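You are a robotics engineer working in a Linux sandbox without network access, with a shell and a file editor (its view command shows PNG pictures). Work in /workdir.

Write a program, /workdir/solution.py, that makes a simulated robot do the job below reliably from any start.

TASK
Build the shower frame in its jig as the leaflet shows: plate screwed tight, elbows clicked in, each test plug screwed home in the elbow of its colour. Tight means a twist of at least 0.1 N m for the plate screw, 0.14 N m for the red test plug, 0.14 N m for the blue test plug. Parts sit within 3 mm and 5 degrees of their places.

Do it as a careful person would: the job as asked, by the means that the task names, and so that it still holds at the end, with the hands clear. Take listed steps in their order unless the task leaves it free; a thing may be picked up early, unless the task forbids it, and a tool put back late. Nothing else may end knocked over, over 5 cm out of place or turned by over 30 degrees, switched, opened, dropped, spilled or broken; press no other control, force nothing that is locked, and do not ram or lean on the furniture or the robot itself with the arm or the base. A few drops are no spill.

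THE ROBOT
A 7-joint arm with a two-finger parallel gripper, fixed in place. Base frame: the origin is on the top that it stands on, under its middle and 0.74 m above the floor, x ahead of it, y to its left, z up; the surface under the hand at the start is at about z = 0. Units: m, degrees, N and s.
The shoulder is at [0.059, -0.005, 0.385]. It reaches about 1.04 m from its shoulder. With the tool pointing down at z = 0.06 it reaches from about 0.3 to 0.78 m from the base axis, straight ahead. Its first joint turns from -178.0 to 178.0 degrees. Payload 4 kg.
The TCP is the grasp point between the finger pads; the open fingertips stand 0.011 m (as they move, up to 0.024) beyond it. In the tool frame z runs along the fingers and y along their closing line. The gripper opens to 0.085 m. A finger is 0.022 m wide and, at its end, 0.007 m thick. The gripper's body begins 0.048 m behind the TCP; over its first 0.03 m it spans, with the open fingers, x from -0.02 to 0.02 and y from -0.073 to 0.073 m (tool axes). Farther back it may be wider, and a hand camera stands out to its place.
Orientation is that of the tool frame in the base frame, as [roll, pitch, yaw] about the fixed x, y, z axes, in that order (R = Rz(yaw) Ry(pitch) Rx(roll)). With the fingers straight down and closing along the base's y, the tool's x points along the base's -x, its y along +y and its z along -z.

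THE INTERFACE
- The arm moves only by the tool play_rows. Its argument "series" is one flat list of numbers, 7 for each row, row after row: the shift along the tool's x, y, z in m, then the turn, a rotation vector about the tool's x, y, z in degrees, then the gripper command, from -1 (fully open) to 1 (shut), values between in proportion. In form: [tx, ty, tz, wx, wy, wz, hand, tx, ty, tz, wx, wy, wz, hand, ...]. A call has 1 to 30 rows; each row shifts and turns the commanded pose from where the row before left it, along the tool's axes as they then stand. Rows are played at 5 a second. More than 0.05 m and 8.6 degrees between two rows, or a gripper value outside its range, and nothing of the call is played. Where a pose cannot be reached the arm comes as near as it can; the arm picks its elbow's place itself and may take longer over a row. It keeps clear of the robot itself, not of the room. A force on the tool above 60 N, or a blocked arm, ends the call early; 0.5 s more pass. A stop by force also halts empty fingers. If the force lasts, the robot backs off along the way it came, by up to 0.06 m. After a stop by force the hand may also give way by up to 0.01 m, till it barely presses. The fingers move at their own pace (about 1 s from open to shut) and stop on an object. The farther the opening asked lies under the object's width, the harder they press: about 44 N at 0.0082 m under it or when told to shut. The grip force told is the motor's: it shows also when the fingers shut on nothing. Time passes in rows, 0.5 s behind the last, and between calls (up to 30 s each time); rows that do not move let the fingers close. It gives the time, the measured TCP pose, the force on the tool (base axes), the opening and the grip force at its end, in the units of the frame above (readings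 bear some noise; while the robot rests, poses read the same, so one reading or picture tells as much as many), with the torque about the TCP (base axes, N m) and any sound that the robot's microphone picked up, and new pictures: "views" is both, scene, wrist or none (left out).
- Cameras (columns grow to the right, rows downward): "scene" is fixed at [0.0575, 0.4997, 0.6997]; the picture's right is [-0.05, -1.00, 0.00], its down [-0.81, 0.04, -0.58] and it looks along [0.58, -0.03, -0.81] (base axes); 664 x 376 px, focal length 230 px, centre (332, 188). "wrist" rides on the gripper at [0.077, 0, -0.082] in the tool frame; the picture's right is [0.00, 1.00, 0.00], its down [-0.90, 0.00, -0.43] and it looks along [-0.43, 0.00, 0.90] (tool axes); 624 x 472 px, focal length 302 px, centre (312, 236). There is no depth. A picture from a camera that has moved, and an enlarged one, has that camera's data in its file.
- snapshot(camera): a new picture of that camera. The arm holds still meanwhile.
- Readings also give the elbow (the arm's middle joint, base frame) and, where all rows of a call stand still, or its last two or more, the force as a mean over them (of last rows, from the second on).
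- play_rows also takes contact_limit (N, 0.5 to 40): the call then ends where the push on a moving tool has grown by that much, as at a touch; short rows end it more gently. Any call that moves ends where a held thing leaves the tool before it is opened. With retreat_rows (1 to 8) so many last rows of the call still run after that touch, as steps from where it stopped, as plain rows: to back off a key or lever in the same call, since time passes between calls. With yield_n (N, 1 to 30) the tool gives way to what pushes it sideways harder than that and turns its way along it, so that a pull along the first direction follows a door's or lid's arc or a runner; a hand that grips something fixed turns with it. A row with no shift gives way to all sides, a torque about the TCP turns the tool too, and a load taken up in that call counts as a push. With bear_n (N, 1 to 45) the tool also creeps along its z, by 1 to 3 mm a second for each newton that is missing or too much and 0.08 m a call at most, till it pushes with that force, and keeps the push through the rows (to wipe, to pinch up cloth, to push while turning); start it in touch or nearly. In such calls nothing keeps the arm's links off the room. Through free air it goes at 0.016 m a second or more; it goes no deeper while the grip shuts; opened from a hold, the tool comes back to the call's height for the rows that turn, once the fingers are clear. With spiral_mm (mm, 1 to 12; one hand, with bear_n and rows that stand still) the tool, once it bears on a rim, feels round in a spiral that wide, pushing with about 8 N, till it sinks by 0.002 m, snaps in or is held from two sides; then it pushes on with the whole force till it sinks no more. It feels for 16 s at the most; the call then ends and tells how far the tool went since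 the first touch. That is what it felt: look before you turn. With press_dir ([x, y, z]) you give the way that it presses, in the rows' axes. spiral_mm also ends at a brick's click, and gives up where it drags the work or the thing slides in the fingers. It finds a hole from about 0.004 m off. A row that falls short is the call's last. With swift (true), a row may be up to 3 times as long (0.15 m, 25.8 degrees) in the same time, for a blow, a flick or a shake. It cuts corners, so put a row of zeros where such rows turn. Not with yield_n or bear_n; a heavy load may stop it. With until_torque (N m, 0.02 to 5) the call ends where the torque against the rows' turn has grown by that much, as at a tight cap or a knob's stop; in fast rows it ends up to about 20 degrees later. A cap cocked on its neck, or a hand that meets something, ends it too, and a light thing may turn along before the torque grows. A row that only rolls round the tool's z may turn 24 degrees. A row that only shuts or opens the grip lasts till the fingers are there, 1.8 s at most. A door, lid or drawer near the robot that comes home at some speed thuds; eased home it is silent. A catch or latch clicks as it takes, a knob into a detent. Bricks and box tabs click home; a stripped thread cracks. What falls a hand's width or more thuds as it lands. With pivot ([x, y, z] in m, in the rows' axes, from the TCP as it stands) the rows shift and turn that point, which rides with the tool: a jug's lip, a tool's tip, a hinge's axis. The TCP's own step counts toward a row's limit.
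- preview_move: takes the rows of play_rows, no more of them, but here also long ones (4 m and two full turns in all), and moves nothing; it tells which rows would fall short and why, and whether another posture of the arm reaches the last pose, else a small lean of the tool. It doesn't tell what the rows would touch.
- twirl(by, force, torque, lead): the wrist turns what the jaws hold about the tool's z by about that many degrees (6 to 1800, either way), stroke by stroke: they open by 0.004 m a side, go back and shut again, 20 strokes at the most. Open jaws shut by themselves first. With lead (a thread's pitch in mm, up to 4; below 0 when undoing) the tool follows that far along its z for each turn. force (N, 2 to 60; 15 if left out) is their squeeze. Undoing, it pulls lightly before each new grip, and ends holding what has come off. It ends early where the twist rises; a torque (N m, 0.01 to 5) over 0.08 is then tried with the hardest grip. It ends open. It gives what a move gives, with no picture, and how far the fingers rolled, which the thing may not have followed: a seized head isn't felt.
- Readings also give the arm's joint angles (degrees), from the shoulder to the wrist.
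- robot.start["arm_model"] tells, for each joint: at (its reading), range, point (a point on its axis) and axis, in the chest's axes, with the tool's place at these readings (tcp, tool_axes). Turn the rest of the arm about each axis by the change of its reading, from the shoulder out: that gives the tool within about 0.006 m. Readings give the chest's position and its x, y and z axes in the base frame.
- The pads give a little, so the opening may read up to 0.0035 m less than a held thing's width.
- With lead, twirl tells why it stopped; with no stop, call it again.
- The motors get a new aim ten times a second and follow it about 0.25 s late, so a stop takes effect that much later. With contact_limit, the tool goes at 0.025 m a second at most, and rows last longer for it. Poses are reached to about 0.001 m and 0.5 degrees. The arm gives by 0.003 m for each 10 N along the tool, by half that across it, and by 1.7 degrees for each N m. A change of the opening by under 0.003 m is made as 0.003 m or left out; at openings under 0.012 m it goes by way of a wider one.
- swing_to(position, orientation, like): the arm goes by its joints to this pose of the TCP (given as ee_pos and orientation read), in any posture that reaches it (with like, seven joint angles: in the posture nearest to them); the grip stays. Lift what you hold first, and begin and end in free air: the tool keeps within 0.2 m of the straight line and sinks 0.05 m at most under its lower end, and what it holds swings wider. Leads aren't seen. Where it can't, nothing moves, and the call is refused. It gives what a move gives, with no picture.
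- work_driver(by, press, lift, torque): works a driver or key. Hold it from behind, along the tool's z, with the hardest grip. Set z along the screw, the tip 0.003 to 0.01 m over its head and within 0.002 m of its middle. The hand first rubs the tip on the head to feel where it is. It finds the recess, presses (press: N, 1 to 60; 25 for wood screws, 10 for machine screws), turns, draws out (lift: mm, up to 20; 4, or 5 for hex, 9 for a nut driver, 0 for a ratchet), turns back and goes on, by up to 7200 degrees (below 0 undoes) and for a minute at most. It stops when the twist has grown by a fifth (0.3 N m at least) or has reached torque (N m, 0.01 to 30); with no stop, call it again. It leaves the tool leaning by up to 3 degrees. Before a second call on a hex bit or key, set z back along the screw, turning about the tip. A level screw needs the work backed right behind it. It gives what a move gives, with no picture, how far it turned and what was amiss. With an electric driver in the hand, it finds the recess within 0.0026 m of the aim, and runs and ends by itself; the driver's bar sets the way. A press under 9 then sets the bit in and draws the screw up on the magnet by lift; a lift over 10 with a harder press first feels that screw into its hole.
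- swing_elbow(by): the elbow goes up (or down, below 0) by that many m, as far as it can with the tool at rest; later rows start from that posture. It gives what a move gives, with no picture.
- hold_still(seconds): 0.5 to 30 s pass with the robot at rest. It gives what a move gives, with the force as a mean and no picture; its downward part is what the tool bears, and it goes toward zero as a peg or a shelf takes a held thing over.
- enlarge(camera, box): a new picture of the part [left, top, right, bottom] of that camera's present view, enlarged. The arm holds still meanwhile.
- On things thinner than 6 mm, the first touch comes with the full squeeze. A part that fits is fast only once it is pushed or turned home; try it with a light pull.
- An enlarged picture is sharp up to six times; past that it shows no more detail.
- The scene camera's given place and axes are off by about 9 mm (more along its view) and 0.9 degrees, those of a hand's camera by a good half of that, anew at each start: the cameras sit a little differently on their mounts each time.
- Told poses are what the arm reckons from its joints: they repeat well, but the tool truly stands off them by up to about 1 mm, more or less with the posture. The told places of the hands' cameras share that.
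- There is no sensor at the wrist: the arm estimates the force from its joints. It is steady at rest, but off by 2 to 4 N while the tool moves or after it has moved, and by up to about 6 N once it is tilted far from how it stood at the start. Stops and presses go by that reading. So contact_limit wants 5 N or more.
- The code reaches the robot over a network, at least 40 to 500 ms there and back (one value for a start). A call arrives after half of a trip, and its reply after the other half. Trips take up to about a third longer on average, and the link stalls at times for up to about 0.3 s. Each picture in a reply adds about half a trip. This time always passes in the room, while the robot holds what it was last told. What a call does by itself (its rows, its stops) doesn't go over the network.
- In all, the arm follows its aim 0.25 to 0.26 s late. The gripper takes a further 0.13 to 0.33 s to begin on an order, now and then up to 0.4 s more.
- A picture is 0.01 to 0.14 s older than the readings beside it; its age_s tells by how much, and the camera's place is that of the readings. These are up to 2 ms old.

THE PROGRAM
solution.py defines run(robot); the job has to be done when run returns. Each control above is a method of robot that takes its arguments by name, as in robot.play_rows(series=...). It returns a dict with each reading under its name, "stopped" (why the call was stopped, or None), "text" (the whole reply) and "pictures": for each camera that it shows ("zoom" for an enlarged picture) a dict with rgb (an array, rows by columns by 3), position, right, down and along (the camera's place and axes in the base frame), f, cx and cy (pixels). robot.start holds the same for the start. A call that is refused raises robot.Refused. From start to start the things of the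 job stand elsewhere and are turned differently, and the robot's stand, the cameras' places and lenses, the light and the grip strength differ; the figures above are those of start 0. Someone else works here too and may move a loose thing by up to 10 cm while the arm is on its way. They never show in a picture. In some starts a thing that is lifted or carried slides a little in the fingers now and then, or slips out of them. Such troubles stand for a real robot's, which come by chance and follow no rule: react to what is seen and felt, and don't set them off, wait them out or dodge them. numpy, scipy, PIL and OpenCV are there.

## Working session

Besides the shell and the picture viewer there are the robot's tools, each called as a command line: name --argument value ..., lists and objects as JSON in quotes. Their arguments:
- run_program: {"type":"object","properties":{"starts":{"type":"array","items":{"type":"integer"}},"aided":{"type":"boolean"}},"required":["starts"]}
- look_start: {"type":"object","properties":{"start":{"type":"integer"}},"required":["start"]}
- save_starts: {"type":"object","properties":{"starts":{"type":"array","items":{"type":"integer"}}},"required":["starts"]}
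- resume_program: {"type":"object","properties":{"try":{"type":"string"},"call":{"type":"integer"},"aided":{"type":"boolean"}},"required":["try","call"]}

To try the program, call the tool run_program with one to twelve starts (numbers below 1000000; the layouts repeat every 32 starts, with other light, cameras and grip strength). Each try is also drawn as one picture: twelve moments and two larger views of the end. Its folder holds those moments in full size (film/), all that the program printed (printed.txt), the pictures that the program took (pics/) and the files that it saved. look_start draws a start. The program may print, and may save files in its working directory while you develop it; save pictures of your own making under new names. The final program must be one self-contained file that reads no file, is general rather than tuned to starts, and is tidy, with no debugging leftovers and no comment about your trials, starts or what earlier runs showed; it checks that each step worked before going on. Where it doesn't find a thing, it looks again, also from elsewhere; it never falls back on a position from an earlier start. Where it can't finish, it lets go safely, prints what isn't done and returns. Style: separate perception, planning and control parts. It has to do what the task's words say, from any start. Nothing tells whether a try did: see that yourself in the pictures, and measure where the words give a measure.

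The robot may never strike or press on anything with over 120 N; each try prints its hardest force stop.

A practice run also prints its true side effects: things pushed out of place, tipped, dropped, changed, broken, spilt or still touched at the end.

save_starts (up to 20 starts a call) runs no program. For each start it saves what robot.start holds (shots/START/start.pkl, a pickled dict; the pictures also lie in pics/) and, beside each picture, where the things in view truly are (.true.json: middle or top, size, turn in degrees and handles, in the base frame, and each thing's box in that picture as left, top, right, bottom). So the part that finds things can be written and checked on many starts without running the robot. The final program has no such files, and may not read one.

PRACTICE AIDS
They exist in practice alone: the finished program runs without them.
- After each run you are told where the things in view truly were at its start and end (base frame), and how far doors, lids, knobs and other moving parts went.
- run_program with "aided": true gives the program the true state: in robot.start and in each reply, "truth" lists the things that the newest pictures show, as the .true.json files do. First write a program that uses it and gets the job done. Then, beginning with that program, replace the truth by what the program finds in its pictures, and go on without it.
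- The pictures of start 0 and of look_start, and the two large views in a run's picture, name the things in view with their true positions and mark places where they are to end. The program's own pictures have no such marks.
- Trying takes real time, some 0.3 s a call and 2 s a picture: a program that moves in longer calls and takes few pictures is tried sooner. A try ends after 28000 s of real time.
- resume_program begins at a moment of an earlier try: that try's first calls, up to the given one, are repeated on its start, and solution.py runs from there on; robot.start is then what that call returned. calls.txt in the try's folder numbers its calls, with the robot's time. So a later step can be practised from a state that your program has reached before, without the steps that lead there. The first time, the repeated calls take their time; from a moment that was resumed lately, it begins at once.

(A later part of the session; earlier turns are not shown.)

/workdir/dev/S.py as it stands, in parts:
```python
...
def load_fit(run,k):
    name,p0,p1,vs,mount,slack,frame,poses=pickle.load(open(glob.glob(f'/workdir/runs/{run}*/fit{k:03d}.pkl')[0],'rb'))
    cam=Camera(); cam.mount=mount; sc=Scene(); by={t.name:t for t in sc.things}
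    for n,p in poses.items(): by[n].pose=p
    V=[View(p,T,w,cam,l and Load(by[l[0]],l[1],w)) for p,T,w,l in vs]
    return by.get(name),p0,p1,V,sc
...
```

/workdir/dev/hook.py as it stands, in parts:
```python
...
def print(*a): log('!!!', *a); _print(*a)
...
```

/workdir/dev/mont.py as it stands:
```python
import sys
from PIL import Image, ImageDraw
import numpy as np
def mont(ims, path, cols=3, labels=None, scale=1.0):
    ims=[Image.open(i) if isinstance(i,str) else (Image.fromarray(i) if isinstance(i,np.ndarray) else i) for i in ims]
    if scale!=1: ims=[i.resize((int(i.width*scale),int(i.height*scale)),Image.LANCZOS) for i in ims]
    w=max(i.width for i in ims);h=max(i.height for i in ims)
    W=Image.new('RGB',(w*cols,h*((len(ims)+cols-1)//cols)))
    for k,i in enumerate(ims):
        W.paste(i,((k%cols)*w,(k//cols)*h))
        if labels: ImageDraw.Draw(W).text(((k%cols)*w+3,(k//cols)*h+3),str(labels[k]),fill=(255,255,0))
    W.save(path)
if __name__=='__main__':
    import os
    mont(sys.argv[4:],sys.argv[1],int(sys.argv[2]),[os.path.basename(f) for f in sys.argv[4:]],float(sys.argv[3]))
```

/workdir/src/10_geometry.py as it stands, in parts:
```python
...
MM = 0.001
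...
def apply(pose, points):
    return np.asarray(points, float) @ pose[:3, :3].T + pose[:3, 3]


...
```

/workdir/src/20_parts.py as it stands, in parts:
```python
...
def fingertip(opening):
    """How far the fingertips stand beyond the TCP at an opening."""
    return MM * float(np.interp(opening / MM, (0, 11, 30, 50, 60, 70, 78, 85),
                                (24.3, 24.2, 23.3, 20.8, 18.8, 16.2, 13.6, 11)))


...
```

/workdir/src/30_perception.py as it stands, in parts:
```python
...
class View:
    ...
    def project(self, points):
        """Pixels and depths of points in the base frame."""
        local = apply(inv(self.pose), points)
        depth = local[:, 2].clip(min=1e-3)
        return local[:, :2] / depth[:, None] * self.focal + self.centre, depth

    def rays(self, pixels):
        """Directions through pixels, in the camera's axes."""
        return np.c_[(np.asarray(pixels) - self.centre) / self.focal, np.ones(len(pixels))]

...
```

```bash
cd /workdir && dev/L 033_start101 c620 c643 | cut -c1-170 | sed 's/stopped in row/stop/'; dev/L 033_start101 c700 c716 | cut -c1-170 | sed 's/stopped in row/stop/';  dev/L 033_start103 c630 c642 | cut -c1-170 | sed 's/stopped in row/stop/'; dev/L 033_start107 c626 c638 | cut -c1-170 | sed 's/stopped in row/stop/'
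```

```text
  #620 p 30 {'until_torque': 0.3} t1235.0 [358.5,242.0,153.2] [180.0,0.0,-90.9] F[-0.5,-0.7,-0.8] w14.0 g1
  #621 p 1  t1236.0 [359.2,242.0,153.8] [179.9,0.0,-81.0] F[-0.4,-0.6,-0.3] w13.6 g0
  #622 p 5  t1237.8 [359.1,242.4,178.6] [179.9,0.0,-81.1] F[0.2,0.7,0.0] w13.6 g0
  #623 p 16  t1241.9 [359.2,242.0,179.1] [-180.0,0.1,99.0] F[-1.2,-0.5,0.3] w13.6 g0
 fit178 refit red test plug s0.85 n221 (358.8 242.0 108.7 y98.71 t0.0) d[-0.26 -0.09  0.1 ][ 0.    0.   -0.39]
  #625 p 4  t1244.0 [359.0,241.9,172.5] [-180.0,0.1,99.0] F[-1.2,-0.6,0.0] w13.6 g0
  #626 p 6 {cl6} t1246.1 [358.2,241.7,153.0] [180.0,0.1,98.5] F[0.0,-0.8,0.8] w13.6 g0
  #627 p 30 {'until_torque': 0.3} t1250.8 [358.5,242.2,152.7] [179.8,0.0,-14.7] F[-0.8,-0.6,0.1] w16.1 g16 stop 20: the torque grew by the amount asked; the com
  #628 p 1  t1252.1 [358.1,242.2,152.7] [179.8,-0.1,-5.3] F[0.3,1.5,0.2] w22.7 g0 stop 1: the held thing left the tool; the commanded pose is now the measured o
  #629 p 5  t1253.9 [358.3,242.1,177.4] [179.8,-0.1,-5.2] F[0.6,0.0,0.3] w13.3 g0
  #630 p 27  t1260.2 [358.5,242.2,177.8] [-180.0,0.0,175.2] F[-0.6,0.0,-0.9] w13.3 g0
 fit179 refit red test plug s0.82 n232 (358.8 242.7 108.1 y-1.57 t0.0) d[-0.09  0.72 -0.1 ][0.   0.   3.13]
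  #632 p 5  t1262.5 [358.9,242.4,172.2] [-179.9,0.0,178.6] F[-0.2,0.1,0.3] w13.3 g0
  #633 p 6 {cl6} t1264.5 [358.5,242.5,151.7] [-179.9,-0.1,178.6] F[-0.2,-0.4,-0.1] w13.3 g0
  #634 p 10 {'until_torque': 0.3} t1266.5 [358.5,242.3,151.6] [-179.9,-0.1,165.2] F[-0.1,0.8,-0.8] w16.1 g18 stop 7: the torque grew by the amount asked; the co
  #635 p 1  t1268.2 [358.5,242.3,151.7] [-179.9,0.0,174.7] F[0.7,-0.4,0.3] w11.9 g3
  #636 p 5  t1270.0 [358.9,242.7,177.9] [-179.9,0.1,174.7] F[-0.8,-1.2,-0.9] w11.9 g3 heard: pop
  #637 p 5  t1271.9 [358.9,243.1,178.1] [-179.9,0.0,174.7] F[-1.2,-0.4,-1.3] w11.9 g2
 fit180 refit red test plug s0.47 n194 (358.3 241.5 108.3 y-11.27 t0.0) d[-0.37 -1.27  0.14][ 0.    0.   -6.47]
  #639 p 1  t1273.8 [358.4,240.6,178.0] [-179.0,0.0,175.6] F[0.0,-4.3,-0.2] w10.9 g45
  #640 p 17  t1277.7 [359.0,242.6,181.3] [179.9,0.0,78.1] F[1.1,0.2,0.8] w0.0 g36 stop 16: the held thing left the tool; the commanded pose is now the measured 
  #641 p 5  t1279.5 [358.3,241.6,181.3] [179.9,0.0,78.6] F[1.0,-0.2,0.6] w0.0 g44
  #642 p 11 {cl6} t1282.5 [359.0,242.6,166.3] [179.9,0.0,78.7] F[-1.7,0.1,3.0] w0.0 g45
  #700 p 16  t1404.9 [355.0,89.9,179.4] [179.8,-0.1,77.1] F[-0.7,1.2,0.3] w13.6 g0
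 fit194 refit blue test plug s0.86 n220 (355.4 90.3 109.6 y-102.94 t0.0) d[-0.12 -0.15 -0.01][ 0.    0.   -0.04]
  #702 p 4  t1407.1 [355.5,90.7,173.8] [179.8,-0.1,77.0] F[-1.2,-1.2,-0.6] w13.6 g0
  #703 p 7 {cl6} t1409.3 [355.1,90.1,153.5] [179.8,-0.1,77.0] F[-1.5,-1.2,0.2] w13.6 g0
  #704 p 30 {'until_torque': 0.3} t1416.1 [355.2,90.4,153.5] [-180.0,0.0,-112.9] F[0.4,-0.7,0.9] w14.0 g1
  #705 p 1  t1417.1 [355.3,90.6,154.4] [179.9,-0.1,-102.9] F[0.1,0.7,-0.8] w13.6 g0
  #706 p 5  t1419.0 [355.4,89.9,178.9] [179.9,-0.1,-103.0] F[0.0,0.2,-1.7] w13.6 g0
  #707 p 16  t1423.1 [355.6,90.8,178.7] [180.0,0.0,76.9] F[0.5,-0.1,-0.6] w13.6 g0
 fit195 refit blue test plug s0.87 n219 (355.5 90.3 108.8 y76.93 t0.0) d[-0.   -0.13  0.05][ 0.    0.   -0.17]
  #709 p 4  t1425.2 [355.2,90.3,172.5] [180.0,0.0,76.9] F[-0.2,0.4,-0.6] w13.6 g0
  #710 p 6 {cl6} t1427.2 [355.6,89.6,152.8] [180.0,0.0,76.9] F[0.7,-1.1,0.9] w13.6 g0
  #711 p 30 {'until_torque': 0.3} t1431.2 [355.4,90.1,152.6] [-179.9,0.2,-14.5] F[0.7,-0.4,1.0] w15.7 g17 stop 16: the torque grew by the amount asked; the comm
  #712 p 1  t1432.7 [355.4,90.2,152.7] [-180.0,0.2,-4.9] F[0.0,-0.4,-0.3] w11.9 g2
  #713 p 5  t1434.0 [354.5,89.9,167.8] [180.0,0.2,-4.7] F[0.6,0.2,-2.2] w11.5 g2 heard: pop stop 3: the held thing left the tool; the commanded pose is now the 
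  #714 p 5  t1435.8 [355.1,90.5,178.2] [-180.0,0.2,-4.4] F[0.4,0.7,0.3] w14.3 g0
 fit196 refit blue test plug s0.65 n204 (356.6 86.9 108.6 y-3.55 t0.0) d[ 1.33 -3.35  0.2 ][0.   0.   0.95]
  #630 p 1  t1340.2 [355.7,240.0,154.8] [-179.8,0.0,-80.5] F[-0.9,0.4,-1.1] w13.7 g0
  #631 p 5  t1342.1 [355.3,240.2,179.4] [-179.8,0.0,-80.7] F[0.3,-0.3,-0.5] w13.7 g0
  #632 p 16  t1346.3 [355.3,240.1,179.2] [-179.9,0.0,99.4] F[-1.1,-1.2,-1.0] w13.7 g0
 fit177 refit red test plug s0.84 n215 (355.8 240.1 109.3 y99.42 t0.0) d[-0.17 -0.01  0.11][0.   0.   0.02]
  #634 p 4  t1348.6 [356.2,239.5,173.2] [-179.9,0.0,99.4] F[-1.0,-0.8,0.0] w13.7 g0
  #635 p 6 {cl6} t1350.7 [355.8,240.3,153.4] [-179.9,0.0,99.4] F[-0.5,0.5,-0.6] w13.7 g0
  #636 p 30 {'until_torque': 0.3} t1355.4 [355.5,240.5,153.1] [-179.9,0.2,-12.3] F[-0.8,-0.6,0.8] w14.8 g0 stop 19: the torque grew by the amount asked; the com
  #637 p 1  t1356.5 [355.9,240.5,153.1] [-179.9,0.1,-3.0] F[-1.2,-0.7,-0.3] w10.9 g1
  #638 p 5  t1358.4 [355.3,240.4,178.1] [-179.8,0.1,-3.2] F[-0.8,-0.9,-1.3] w14.0 g0 heard: pop
  #639 p 27  t1364.8 [356.1,240.0,178.8] [179.7,0.1,176.7] F[-0.4,-0.5,-0.8] w14.0 g0
 fit178 refit red test plug s0.66 n200 (358.3 238.9 109.7 y-3.19 t0.0) d[ 2.49 -1.05  0.91][ 0.    0.   -0.89]
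  #641 p 4  t1367.1 [357.7,238.8,173.5] [179.7,0.1,176.7] F[-1.4,-1.3,0.6] w14.0 g0
  #626 p 1  t1270.8 [357.0,239.6,155.0] [-180.0,0.1,-80.9] F[0.6,0.7,-0.4] w13.7 g0
  #627 p 5  t1272.7 [356.5,240.0,179.9] [-180.0,0.1,-81.0] F[-0.6,0.3,-1.9] w13.7 g0
  #628 p 16  t1276.8 [356.7,239.0,179.2] [179.9,0.1,99.1] F[0.3,2.5,0.5] w13.7 g0
 fit177 refit red test plug s0.82 n247 (356.4 239.3 109.4 y99.08 t0.0) d[ 0.07 -0.12  0.04][0.   0.   0.08]
  #630 p 4  t1279.0 [356.6,239.2,173.5] [179.9,0.1,99.1] F[0.5,2.0,1.0] w13.7 g0
  #631 p 7 {cl6} t1281.3 [356.3,239.2,153.8] [179.9,0.1,99.1] F[0.9,2.5,2.2] w13.7 g0
  #632 p 30 {'until_torque': 0.3} t1286.0 [356.1,239.5,153.3] [179.9,-0.1,-13.9] F[-0.3,2.3,-1.0] w15.6 g15 stop 19: the torque grew by the amount asked; the co
  #633 p 1  t1287.0 [355.7,239.8,153.3] [179.9,-0.1,-4.0] F[-0.7,2.0,-1.3] w11.7 g1
  #634 p 5  t1288.5 [356.2,239.5,171.9] [179.9,-0.1,-4.1] F[0.9,2.2,-0.7] w14.4 g0 heard: pop stop 4: the held thing left the tool; the commanded pose is now th
  #635 p 30  t1295.5 [356.5,239.5,186.6] [-180.0,-0.1,176.0] F[1.0,0.8,0.6] w14.4 g0
  #636 p 3  t1297.0 [355.9,239.6,178.7] [-180.0,-0.1,176.0] F[0.4,-0.4,0.7] w14.4 g0
 fit178 refit red test plug s0.67 n198 (359.3 238.8 109.6 y-2.20 t0.0) d[ 2.93 -0.27  0.73][0.  0.  1.7]
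```

```bash
cd /workdir && dev/L 033_start102 5 | head -24 | cut -c1-190 | sed 's/stopped in row/stop/'; dev/L 033_start102 0 1 | tail -18 | cut -c1-120; echo; dev/L 033_start100 6 | head -50 | cut -c1-170 | grep -v "p [0-9]*  t"
```

```text
=== 5 mixer plate on the drilled noggin (call 116,cpu 47)
  #117 p 11  t240.6 [462.1,336.6,164.0] [179.9,0.1,83.5] F[-1.5,-0.8,-0.8] w85.1 g0
 fit61 refit mixer plate s0.75 n799 (464.9 316.7 -1.5 y-96.50 t0.0) d[-0.04 -0.05 -1.41][0.   0.   0.06]
  #119 p 1  t243.1 [462.1,336.7,164.1] [179.9,0.1,83.5] F[-1.6,-0.8,-0.6] w60.3 g0
  #120 swing_elbow 0 {'by': 0.059602981678976374} t245.5 [462.2,336.8,164.2] [179.9,0.1,83.5] F[-1.0,0.3,-0.7] w60.3 g0
  #121 p 10  t248.4 [464.6,316.2,48.3] [179.9,0.1,83.5] F[-0.7,-1.1,-0.6] w60.3 g0
 fit62 refit mixer plate s0.74 n762 (464.7 316.3 -0.4 y-96.48 t0.0) d[ 0.37 -0.2   1.04][0.   0.   0.02]
  #123 p 4  t250.6 [464.9,316.3,49.4] [-179.7,-0.2,83.5] F[-1.2,-1.1,0.2] w60.3 g0
  #124 p 8 {cl9} t253.5 [464.8,315.7,28.0] [-179.5,-0.1,83.5] F[-0.8,-1.5,1.8] w60.3 g1 stop 8: contact
!!! mixer plate on the drilled noggin: the fingers met something on their way down to the mixer plate
  #125 p 1  t254.8 [464.9,315.8,27.9] [-179.6,-0.1,83.5] F[-0.4,-0.8,0.3] w65.1 g0
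  #126 p 7  t257.3 [465.3,316.2,67.1] [-179.9,0.0,83.5] F[-0.1,-0.6,-1.1] w65.1 g0
  #127 p 1  t259.0 [464.8,316.9,67.3] [-179.9,0.0,83.5] F[0.1,-0.1,-1.4] w85.1 g0
  #128 p 9  t261.8 [462.1,335.8,164.4] [-179.9,0.0,83.5] F[-0.5,-0.4,-1.4] w85.1 g0
 fit63 refit mixer plate s0.76 n797 (465.0 316.4 -0.9 y-96.46 t0.0) d[-0.13  0.34 -0.52][0.   0.   0.02]
  #130 p 1  t264.1 [462.1,335.8,164.2] [-179.9,0.0,83.5] F[-0.6,-0.3,-1.3] w60.3 g0
  #131 p 10  t267.0 [465.2,316.9,48.1] [-179.9,0.0,83.5] F[-1.0,-0.1,-0.4] w60.3 g0
 fit64 refit mixer plate s0.73 n762 (464.9 316.6 -0.5 y-96.44 t0.0) d[-0.11 -0.15  0.47][0.   0.   0.02]
  #133 p 4  t269.2 [465.1,316.9,49.1] [-179.9,0.0,83.5] F[-1.5,-0.4,-0.8] w60.3 g0
  #134 p 8 {cl9} t272.6 [465.1,316.1,27.6] [-179.6,0.0,83.5] F[-0.8,0.4,1.6] w60.3 g1 stop 8: contact
!!! mixer plate on the drilled noggin: the fingers met something on their way down to the mixer plate
  #135 p 1  t274.1 [465.1,316.1,27.5] [-179.6,0.0,83.5] F[-0.9,0.6,0.5] w65.1 g0
  #136 p 7  t276.3 [465.2,316.0,67.9] [-179.7,0.0,83.5] F[-0.8,-0.5,0.2] w65.1 g0
  #137 p 1  t278.1 [465.2,316.3,67.9] [179.9,0.3,83.5] F[-1.2,-0.3,-0.1] w85.1 g0
  #24 p 9  t39.8 [134.7,351.6,359.4] [-169.7,-7.9,-12.7] F[-0.7,0.3,0.5] w85.1 g0
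  truth housed stud [0.394,0.716,0.032] -165.0 t0; housed stud [0.294,0.045,0.032] 9.0 t0; drilled noggin [0.236,0.588,0
level -5.992052330283659e-05 
   jig (295.8 265.5 -0.1 y0.07 t0.0) 
   leaflet (535.9 309.7 -0.1 y1.28 t0.0) 
   drilled noggin (236.3 588.7 -0.1 y-1.60 t0.0) 
   clip noggin (298.1 503.2 -0.1 y4.48 t0.0) 
   first stud (393.6 716.9 -0.1 y14.74 t0.0) 
   second stud (294.1 45.5 -0.1 y8.64 t0.0) 
   screw stand (481.0 140.6 -0.1 y-89.84 t0.0) 
   mixer plate (465.0 316.6 -0.1 y-96.57 t0.0) 
   red elbow (359.4 -108.2 -0.1 y-174.68 t0.0) 
   blue elbow (339.9 -30.0 -0.1 y-175.51 t0.0) 
   red test plug (507.3 -16.6 -0.1 y117.37 t0.0) 
   blue test plug (531.1 -123.6 -0.1 y48.00 t0.0) 
   screwdriver (330.8 -218.5 -0.1 y13.61 t0.0) 
   first plate screw None 
   second plate screw None

=== 6 first plate screw in its insert (call 138,cpu 52)
 hunt first plate screw False
 fit66 <genexpr> first plate screw s0.51 n277 (415.2 -168.1 5.4 y168.29 t79.0) d[0.16 1.12 0.84][-8.14  0.    1.58]
 fit67 <genexpr> first plate screw s0.51 n277 (415.2 -168.1 5.4 y168.38 t79.0) d[ 0.17 -0.93  0.88][11.4   0.   -2.22]
 found (415.2 -168.1 5.4 y168.38 t79.0)
 fit68 refit screw stand s0.82 n245 (480.4 39.3 -0.8 y-90.13 t0.0) d[ 0.64 -0.18  0.2 ][0.   0.   0.01]
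 fit69 refit first plate screw s0.72 n258 (415.2 -168.0 4.9 y167.40 t79.0) d[ 0.5  -0.12 -0.09][ 0.96  0.   -0.19]
 fit70 refit first plate screw s0.72 n277 (415.1 -168.2 5.0 y168.36 t79.0) d[-0.13  0.3   0.08][-0.94  0.    0.18]
  #149 p 6 {cl9} t303.2 [414.1,-168.0,27.8] [179.9,-0.2,-11.8] F[0.5,2.4,-2.1] w21.1 g0
  #150 p 7 {cl6} t305.6 [413.9,-168.3,23.9] [179.9,-0.1,-11.8] F[0.3,2.4,-0.5] w21.1 g0 stopped in row 7: contact
 fit71 weigh_up first plate screw s0.69 n195 (415.2 -168.4 16.8 y168.33 t79.0) d[-0.02  0.14 -0.26][ 0.44  0.02 -0.  ]
 fit72 weigh_up first plate screw s0.76 n195 (415.3 -168.4 16.9 y168.33 t79.1) d[-0.11  0.   -0.06][ 0.01  0.12 -0.  ]
  #155 p 10 {cl7} t317.4 [496.9,-317.1,24.1] [179.9,-0.3,-35.9] F[-1.4,3.3,5.3] w10.3 g68
!!! first plate screw in its insert: found no free way for the hand
 hunt first plate screw (498.2 -318.1 5.1 y144.24 t79.2)
  truth mixer plate [0.356,0.165,0.088] -90.0 t0; plate screw [0.503,-0.322,0.004] -91.0 t79;
 fit73 <genexpr> first plate screw s0.61 n264 (498.1 -318.6 5.4 y144.03 t79.0) d[-0.6   0.22 -3.07][-23.59   0.     4.59]
 fit74 <genexpr> first plate screw s0.61 n264 (498.1 -318.6 5.4 y144.05 t79.0) d[-0.6  -0.44 -3.08][-3.97  0.    0.77]
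 fit75 <genexpr> first plate screw s0.61 n264 (498.1 -318.6 5.4 y144.06 t79.0) d[-0.65 -1.01 -3.32][15.65 -0.   -3.04]
 found (498.1 -318.6 5.4 y144.06 t79.0)
 fit76 refit screw stand s0.86 n228 (480.4 39.8 -0.5 y-90.09 t0.0) d[-0.5   0.02  0.25][0.   0.   0.03]
!!! first plate screw in its insert: found no free way for the hand
 hunt first plate screw (498.1 -318.6 5.4 y144.06 t79.0)Exception ignored on flushing sys.stdout:
BrokenPipeError: [Errno 32] Broken pipe
```

```bash
cd /workdir/dev && python - <<'E'
from S import *
th,p0,p1,V,sc=load_fit('033_start102',62)
v=V[0]; im=cv2.resize(v.rgb,None,fx=2,fy=2,interpolation=cv2.INTER_CUBIC)
im=(255*(im/255.)**0.6).astype(np.uint8)
for c in v.hand.corners:
    uv=v.project(apply(v.tool,c))[0]*2+0.5
    cv2.polylines(im,[cv2.convexHull(uv.round().astype(np.int32))],True,(0,255,0),1)
from PIL import Image
Image.fromarray(im[150:]).save('/tmp/a.png')
E
```

```text
(no output)
```

View /tmp/a.png

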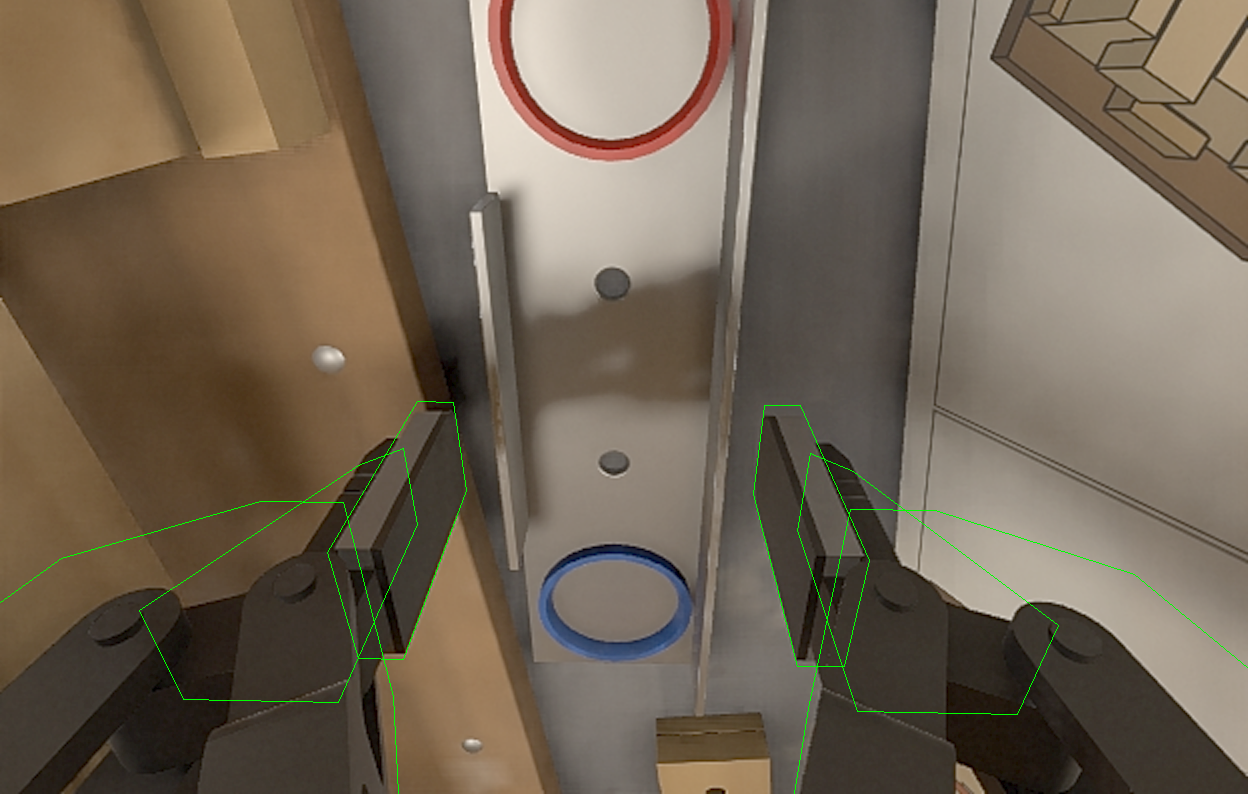

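```bash
cd /workdir/dev && python - <<'E'
from S import *
th,p0,p1,V,sc=load_fit('033_start102',62)
v=V[0]; M=v.camera.mount; half=v.opening/2; tip=fingertip(v.opening)
for name,px in (('L tipcorner',(388,439)),('L 2',(362,462)),('L 3',(345,495)),('R tipcorner',(830,444)),('R 2',(852,470)),('R 3',(866,500))):
    uv=(np.array(px)+(0,150)-0.5)/2; r=M[:3,:3]@v.rays([uv])[0]; o=M[:3,3]
    out=[]
    for x in (-7,0,7):
        P=o+r*(x*MM-o[0])/r[0]; out.append((round((abs(P[1])-half)/MM,1),round((tip-P[2])/MM,1)))
    print(name,out)
E
cd ..; dev/L 033_start100 c152 c166 | cut -c1-150;  for r in 104 106; do dev/L 033_start$r 7 | grep -v "p [0-9]*  t" | head -22 | cut -c1-150; done
```

```text
L tipcorner [(np.float64(20.3), np.float64(-12.0)), (np.float64(15.6), np.float64(-2.6)), (np.float64(10.9), np.float64(6.8))]
L 2 [(np.float64(22.8), np.float64(-3.8)), (np.float64(17.9), np.float64(4.9)), (np.float64(13.0), np.float64(13.6))]
L 3 [(np.float64(22.0), np.float64(6.4)), (np.float64(17.2), np.float64(14.2)), (np.float64(12.3), np.float64(22.1))]
R tipcorner [(np.float64(18.8), np.float64(-12.0)), (np.float64(15.1), np.float64(-2.6)), (np.float64(11.3), np.float64(6.8))]
R 2 [(np.float64(20.9), np.float64(-3.1)), (np.float64(16.9), np.float64(5.5)), (np.float64(13.0), np.float64(14.2))]
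R 3 [(np.float64(20.7), np.float64(5.9)), (np.float64(16.8), np.float64(13.8)), (np.float64(12.9), np.float64(21.7))]
  #152 p 5  t309.3 [413.7,-168.1,35.8] [179.9,-0.1,-11.8] F[-0.9,2.1,-1.2] w10.3 g68
 fit71 weigh_up first plate screw s0.69 n195 (415.2 -168.4 16.8 y168.33 t79.0) d[-0.02  0.14 -0.26][ 0.44  0.02 -0.  ]
 fit72 weigh_up first plate screw s0.76 n195 (415.3 -168.4 16.9 y168.33 t79.1) d[-0.11  0.   -0.06][ 0.01  0.12 -0.  ]
  #154 p 20  t314.7 [495.6,-316.2,43.2] [179.8,-0.2,-35.5] F[-0.6,2.1,-0.8] w10.3 g68
  #155 p 10 {cl7} t317.4 [496.9,-317.1,24.1] [179.9,-0.3,-35.9] F[-1.4,3.3,5.3] w10.3 g68
  #156 p 1  t319.2 [497.0,-317.2,24.0] [179.8,-0.2,-36.0] F[-0.4,2.0,-1.8] w19.9 g0
  #157 p 6  t321.4 [495.6,-316.4,69.9] [179.8,-0.2,-36.0] F[0.0,0.5,0.0] w19.9 g0
  #158 p 1  t324.3 [495.7,-316.3,69.6] [179.8,-0.2,-36.0] F[0.1,0.5,0.0] w85.2 g0
!!! first plate screw in its insert: found no free way for the hand
  #159 p 7  t326.8 [495.5,-316.4,110.0] [179.7,-0.3,-36.0] F[-0.4,1.9,-1.5] w85.2 g0
 hunt first plate screw (498.2 -318.1 5.1 y144.24 t79.2)
  #160 p 5  t328.6 [488.5,-311.6,144.9] [-180.0,-0.1,-36.0] F[-1.7,1.7,-2.4] w85.2 g0
  #162 p 12  t332.2 [487.5,-322.5,144.9] [-180.0,0.1,23.9] F[0.5,1.9,-0.3] w85.2 g0
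  #164 p 19  t337.2 [499.4,-306.7,144.2] [-179.6,-0.1,-95.9] F[0.1,1.5,-1.2] w85.2 g0
=== 7 second plate screw in its insert (call 220,cpu 60)
 hunt second plate screw False
 found (450.4 34.2 5.9 y117.14 t79.0)
 fit92 refit screw stand s0.82 n226 (480.7 39.5 0.0 y89.97 t0.0) d[ 0.73 -0.15 -0.05][0.   0.   0.15]
!!! second plate screw in its insert: found no way to take the second plate screw
 hunt second plate screw (450.4 34.2 5.9 y117.14 t79.0)
  truth mixer plate [0.357,0.166,0.088] -90.0 t0; plate screw [0.453,0.03,0.004] -8.0 t79; plate screw [0.356,0.191,0.081] 76.0 t0;
 fit93 <genexpr> second plate screw s0.53 n280 (450.3 34.3 5.9 y117.20 t79.0) d[-0.49  0.74 -2.54][-16.88   0.     3.28]
 fit94 <genexpr> second plate screw s0.52 n280 (450.2 34.4 5.9 y117.14 t79.0) d[-0.47 -0.07 -2.39][ 2.81 -0.   -0.55]
 found (450.3 34.3 5.9 y117.20 t79.0)
 fit95 refit screw stand s0.78 n228 (480.5 39.3 -0.1 y89.89 t0.0) d[-0.29  0.26 -0.08][ 0.    0.   -0.08]
!!! second plate screw in its insert: found no way to take the second plate screw
 hunt second plate screw (450.3 34.3 5.9 y117.20 t79.0)
  truth mixer plate [0.357,0.166,0.088] -90.0 t0; plate screw [0.453,0.03,0.004] -8.0 t79; plate screw [0.356,0.191,0.081] 76.0 t0;
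 fit96 <genexpr> second plate screw s0.52 n280 (450.2 33.7 5.9 y117.30 t79.0) d[-0.65  0.86 -3.34][-16.98   0.     3.3 ]
 fit97 <genexpr> second plate screw s0.53 n280 (450.2 33.7 5.9 y117.38 t79.0) d[-0.61  0.31 -3.16][ 2.57  0.   -0.5 ]
 found (450.2 33.7 5.9 y117.38 t79.0)
 fit98 refit screw stand s0.78 n228 (480.6 39.0 -0.2 y89.91 t0.0) d[-0.22 -0.08 -0.15][0.   0.   0.02]
!!! second plate screw in its insert: found no way to take the second plate screw
 hunt second plate screw (450.2 33.7 5.9 y117.38 t79.0)
  truth mixer plate [0.357,0.166,0.088] -90.0 t0; plate screw [0.453,0.03,0.004] -8.0 t79; plate screw [0.356,0.191,0.081] 76.0 t0;
 fit99 <genexpr> second plate screw s0.53 n280 (450.3 33.7 5.9 y117.36 t79.0) d[-0.53  0.48 -2.74][-17.04   0.     3.31]
=== 7 second plate screw in its insert (call 202,cpu 62)
 hunt second plate screw False
 fit93 <genexpr> second plate screw s0.59 n279 (401.3 -26.8 6.6 y-151.72 t79.0) d[-0.72 -1.73 -3.69][-8.12  0.    1.58]
 fit94 <genexpr> second plate screw s0.60 n278 (401.4 -26.8 6.6 y-151.73 t79.0) d[-0.84 -1.98 -4.34][11.51  0.   -2.24]
 found (401.4 -26.8 6.6 y-151.73 t79.0)
 fit95 refit screw stand s0.95 n199 (480.5 39.5 -0.7 y89.95 t0.0) d[-0.44 -0.06 -0.26][ 0.    0.   -0.36]
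!!! second plate screw in its insert: found no way to take the second plate screw
 hunt second plate screw (401.4 -26.8 6.6 y-151.73 t79.0)
  #209 swing_elbow 0 {'by': 0.058857681903862535} t455.4 [483.1,12.1,132.4] [-180.0,-0.1,95.7] F[0.0,1.2,-0.7] w85.3 g0
  truth mixer plate [0.356,0.167,0.088] -90.0 t0; plate screw [0.406,-0.024,0.004] 28.0 t79;
 fit96 <genexpr> second plate screw s0.58 n276 (401.0 -26.6 6.6 y-151.63 t79.0) d[-0.64  0.29 -3.3 ][-8.21  0.    1.6 ]
 fit97 <genexpr> second plate screw s0.57 n275 (401.0 -26.6 6.6 y-151.62 t79.0) d[-0.64 -0.22 -3.29][11.41  0.   -2.22]
 found (401.0 -26.6 6.6 y-151.63 t79.0)
 fit98 refit screw stand s0.92 n199 (480.7 39.6 -0.7 y89.87 t0.0) d[ 0.08 -0.2   0.01][ 0.    0.   -0.07]
!!! second plate screw in its insert: found no way to take the second plate screw
 hunt second plate screw (401.0 -26.6 6.6 y-151.63 t79.0)
  truth mixer plate [0.356,0.167,0.088] -90.0 t0; plate screw [0.406,-0.024,0.004] 28.0 t79;
 fit99 <genexpr> second plate screw s0.54 n280 (401.3 -27.0 6.6 y-151.63 t79.0) d[-0.71  1.03 -3.68][-8.21 -0.    1.6 ]
 fit100 <genexpr> second plate screw s0.54 n280 (401.3 -27.0 6.6 y-151.59 t79.0) d[-0.66  0.61 -3.39][11.38  0.   -2.21]
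 found (401.3 -27.0 6.6 y-151.63 t79.0)
 fit101 refit screw stand s0.95 n199 (480.5 39.5 -0.6 y90.02 t0.0) d[-0.14  0.16  0.07][0.   0.   0.15]
!!! second plate screw in its insert: found no way to take the second plate screw
```

```bash
cd /workdir; grep -n "!!!" runs/033_start105/log.txt | cut -c1-110; dev/L 033_start105 6 zzz x | grep -v truth | tail -62 | sed 's/ F\[.*T\[[^]]*\]//; s/stopped in row/stop/' | cut -c1-150 | grep -v genexpr
```

```text
98:!!! drilled noggin on the studs: the drilled noggin has left the fingers
206:!!! first plate screw in its insert: found no way to take the first plate screw
252:!!! first plate screw in its insert: the fingers met something on their way down to the first plate screw
259:!!! first plate screw in its insert: found no free way for the hand
287:!!! first plate screw in its insert: the arm didn't get through: stopped in row 5: the arm was blocked (up
295:!!! first plate screw in its insert: the arm didn't get through: stopped in row 1: the arm was blocked (up
303:!!! <run_path>.Trouble: GAVE UP first plate screw in its insert
  #216 p 1  t484.6 [397.2,-326.7,74.1] [-179.8,-0.2,-13.8] w85.0 g0 q[-44,49,0,102,0,28,31] ez0.66
  #217 p 17  t488.9 [317.4,-305.2,89.0] [-179.4,-50.0,-14.4] w85.0 g0 q[-112,73,-36,139,29,-35,62] ez0.51
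 fit86 refit first plate screw s0.72 n293 (398.8 -327.0 4.9 y163.16 t79.0) d[ 0.37 -0.33 -0.14][ 1.7   0.01 -0.33]
  #219 p 1  t494.0 [317.3,-305.2,89.1] [-179.4,-50.0,-14.3] w20.9 g0 q[-112,72,-36,139,29,-35,62] ez0.52
  #220 swing_elbow 0 {'by': 0.06214039092133139} t496.4 [317.3,-305.2,89.0] [-179.4,-50.0,-14.3] w20.9 g0 q[-92,64,-9,140,52,-53,31] ez0.57
  #221 p 13  t500.0 [385.2,-327.5,50.8] [179.4,-50.1,-15.4] w20.9 g0 q[-79,69,-12,132,40,-56,29] ez0.54 the upper arm leant on something,up to 32 N ha
 fit87 refit first plate screw s0.65 n306 (398.7 -327.1 5.0 y163.43 t79.0) d[-0.02  0.1   0.12][-0.27 -0.    0.05]
  #223 p 4  t503.5 [384.3,-329.0,51.6] [178.6,-50.4,-15.0] w20.9 g0 q[-79,69,-11,133,39,-57,30] ez0.54 the upper arm leant on something,up to 54 N har
  #224 p 4  t507.0 [386.6,-327.0,49.9] [179.1,-50.3,-14.7] w20.9 g0 q[-79,69,-12,132,40,-56,29] ez0.53 the upper arm leant on something,up to 140 N ha
  #225 p 4  t508.7 [385.8,-326.4,49.8] [179.2,-50.2,-14.8] w20.9 g0 q[-79,69,-11,132,40,-56,29] ez0.53 the upper arm leant on something,up to 135 N ha
  #226 p 7 {cl9} t513.4 [385.4,-329.0,48.8] [179.0,-50.2,-14.7] w20.9 g0 q[-79,69,-11,132,40,-56,29] ez0.53 the upper arm leant on something,up to 138
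!!! first plate screw in its insert: the fingers met something on their way down to the first plate screw
  #227 p 1  t515.0 [385.9,-329.5,48.6] [179.0,-50.2,-14.7] w25.9 g0 q[-79,69,-11,132,40,-56,29] ez0.53 the upper arm leant on something,up to 138 N ha
  #228 p 7  t516.4 [385.0,-325.9,48.1] [179.7,-50.0,-15.1] w25.9 g0 q[-79,69,-11,132,40,-56,29] ez0.53 the upper arm leant on something,up to 160 N ha
  #229 p 1  t518.5 [385.4,-324.6,47.5] [179.9,-49.8,-14.8] w85.3 g0 q[-79,69,-11,132,41,-55,29] ez0.53 the upper arm leant on something,up to 132 N ha
  #230 p 24  t520.0 [385.6,-320.5,47.6] [-178.8,-49.5,-15.8] w85.3 g0 q[-79,69,-11,132,41,-55,28] ez0.54 the upper arm leant on something,up to 154 N 
  #231 p 23  t525.7 [456.5,147.1,96.7] [-179.8,-0.2,-11.6] w85.3 g0 q[22,43,3,112,-4,25,-28] ez0.69 the upper arm leant on something,up to 18 N hardes
 fit88 refit screw stand s0.92 n228 (479.9 140.2 -1.0 y90.08 t0.0) d[ 0.19 -0.16 -0.16][0.   0.   0.11]
!!! first plate screw in its insert: found no free way for the hand
  #233 p 7  t531.2 [456.4,147.2,136.5] [-179.8,-0.2,-11.6] w85.3 g0 q[22,38,3,111,-4,31,-28] ez0.72 hardest press of base,trunk or arm so far: 159 N
 hunt first plate screw (398.7 -327.1 5.0 y163.43 t79.0)
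  #234 p 16  t535.4 [387.4,-321.7,132.7] [-179.9,0.1,-13.9] w85.3 g0 q[-46,42,-2,103,2,35,29] ez0.70 hardest press of base,trunk or arm so far: 159 N
  #236 p 12  t539.4 [388.9,-334.2,133.2] [179.9,0.2,46.0] w85.3 g0 q[-57,44,-18,101,21,38,74] ez0.69 hardest press of base,trunk or arm so far: 159 N
  #238 p 19  t544.8 [397.7,-314.0,133.0] [180.0,0.1,-73.9] w85.3 g0 q[-34,42,14,104,-16,36,-16] ez0.70 hardest press of base,trunk or arm so far: 159 
  #240 p 12  t548.7 [409.2,-320.5,132.6] [179.9,0.1,-134.0] w85.3 g0 q[-23,46,31,101,-33,42,-63] ez0.68 hardest press of base,trunk or arm so far: 159
  #242 p 8  t552.0 [380.7,-348.7,266.5] [179.9,0.1,-134.0] w85.3 g0 q[-23,34,38,94,-23,60,-66] ez0.73 hardest press of base,trunk or arm so far: 159 N
  #244 p 19  t557.5 [420.6,-345.0,266.2] [180.0,0.1,-44.1] w85.3 g0 q[-34,33,16,88,-10,60,8] ez0.74 hardest press of base,trunk or arm so far: 159 N
  #246 p 12  t561.4 [425.5,-317.5,266.6] [179.7,0.2,15.8] w85.3 g0 q[-41,31,0,91,0,58,57] ez0.75 hardest press of base,trunk or arm so far: 159 N
  #248 p 12  t565.5 [403.6,-298.5,266.6] [179.9,0.2,76.0] w85.3 g0 q[-52,29,-16,97,9,55,109] ez0.75 hardest press of base,trunk or arm so far: 159 N
  #250 p 8  t568.7 [398.2,-323.4,180.5] [-180.0,0.1,46.4] w85.3 g0 q[-48,38,-6,100,6,43,85] ez0.72 hardest press of base,trunk or arm so far: 159 N
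  #252 p 12  t572.7 [400.9,-325.3,181.1] [179.9,0.2,-13.7] w85.3 g0 q[-37,38,10,99,-9,44,38] ez0.72 hardest press of base,trunk or arm so far: 159 N
  #254 p 12  t576.7 [401.9,-328.8,180.3] [-179.9,0.1,-74.0] w85.3 g0 q[-27,39,26,99,-23,46,-10] ez0.71 hardest press of base,trunk or arm so far: 159 
  #256 p 10  t580.5 [397.6,-302.8,79.7] [-179.9,0.1,-74.0] w85.3 g0 q[-30,48,19,106,-29,30,-6] ez0.66 hardest press of base,trunk or arm so far: 159 N
 found (398.8 -327.1 6.8 y165.43 t79.0)
  #258 p 22  t587.6 [474.4,163.7,96.0] [-179.7,-0.1,-71.4] w85.3 g0 q[38,47,25,108,-34,33,-62] ez0.67 hardest press of base,trunk or arm so far: 159 N
 fit92 refit screw stand s0.89 n245 (480.4 140.2 -0.4 y90.07 t0.0) d[ 0.08 -0.46  0.59][ 0.    0.   -0.01]
  #260 p 23  t596.1 [317.9,-303.3,90.5] [-180.0,-50.2,-14.7] w85.3 g0 q[-105,69,-27,141,38,-42,50] ez0.54 hardest press of base,trunk or arm so far: 1
 fit93 refit first plate screw s0.71 n293 (398.2 -326.9 6.2 y164.65 t79.0) d[ 0.7  -0.02  0.41][ 0.76  0.   -0.15]
  #262 p 1  t600.0 [317.9,-303.3,90.5] [-180.0,-50.2,-14.6] w21.2 g0 q[-105,69,-27,141,38,-42,50] ez0.54 hardest press of base,trunk or arm so far: 15
  #263 p 13  t605.2 [383.9,-320.2,84.6] [-178.9,-50.0,-16.6] w21.2 g0 q[-93,68,-29,135,29,-44,45] ez0.54 the upper arm leant on something,up to 178 N 
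  #264 p 5  t608.8 [382.4,-324.9,83.2] [179.8,-50.4,-15.5] w21.2 g0 q[-93,69,-28,135,30,-44,44] ez0.54 the upper arm leant on something,up to 214 N ha
  #265 p 5  t613.9 [376.6,-358.1,79.2] [172.2,-51.2,-10.5] w21.2 g0 q[-93,69,-26,132,31,-46,46] ez0.54 the upper arm leant on something,up to 270 N ha
!!! first plate screw in its insert: the arm didn't get through: stop 5: the arm was blocked (upper arm on something outside); the commanded pose is n
  #266 p 1  t619.9 [376.6,-358.5,80.2] [171.9,-51.3,-10.3] w25.9 g0 q[-93,69,-26,132,31,-47,46] ez0.54 the upper arm leant on something,up to 268 N ha
  #267 p 7  t626.7 [376.5,-358.3,79.8] [172.0,-51.2,-10.3] w25.9 g0 q[-93,69,-26,132,32,-47,46] ez0.54 the upper arm leant on something,up to 266 N ha
 hunt first plate screw (398.2 -326.9 6.2 y164.65 t79.0)
  #268 p 1  t633.7 [377.8,-358.6,81.3] [171.8,-51.5,-10.1] w33.1 g0 q[-93,69,-26,132,32,-47,46] ez0.54 the upper arm leant on something,up to 262 N ha
  #269 p 14  t642.1 [379.5,-359.3,82.5] [171.5,-51.8,-9.7] w85.0 g0 q[-93,69,-26,132,32,-47,46] ez0.54 the upper arm leant on something,up to 255 N ha
  #270 p 14  t649.7 [379.5,-359.3,82.5] [171.5,-51.8,-9.7] w85.0 g0 q[-93,69,-26,132,32,-47,46] ez0.54 the upper arm leant on something,up to 252 N ha
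  #271 p 14  t658.3 [379.5,-359.4,82.6] [171.5,-51.8,-9.6] w85.0 g0 q[-93,69,-26,132,32,-47,46] ez0.54 the upper arm leant on something,up to 248 N ha
!!! first plate screw in its insert: the arm didn't get through: stop 1: the arm was blocked (upper arm on something outside); the commanded pose is n
Traceback (most recent call last):
  File "solution.py",line 1971,in run
    if not ok: raise Trouble('GAVE UP ' + name)
               ^^^^^^^^^^^^^^^^^^^^^^^^^^^^^^^^
<run_path>.Trouble: GAVE UP first plate screw in its insert

!!! <run_path>.Trouble: GAVE UP first plate screw in its insert
```

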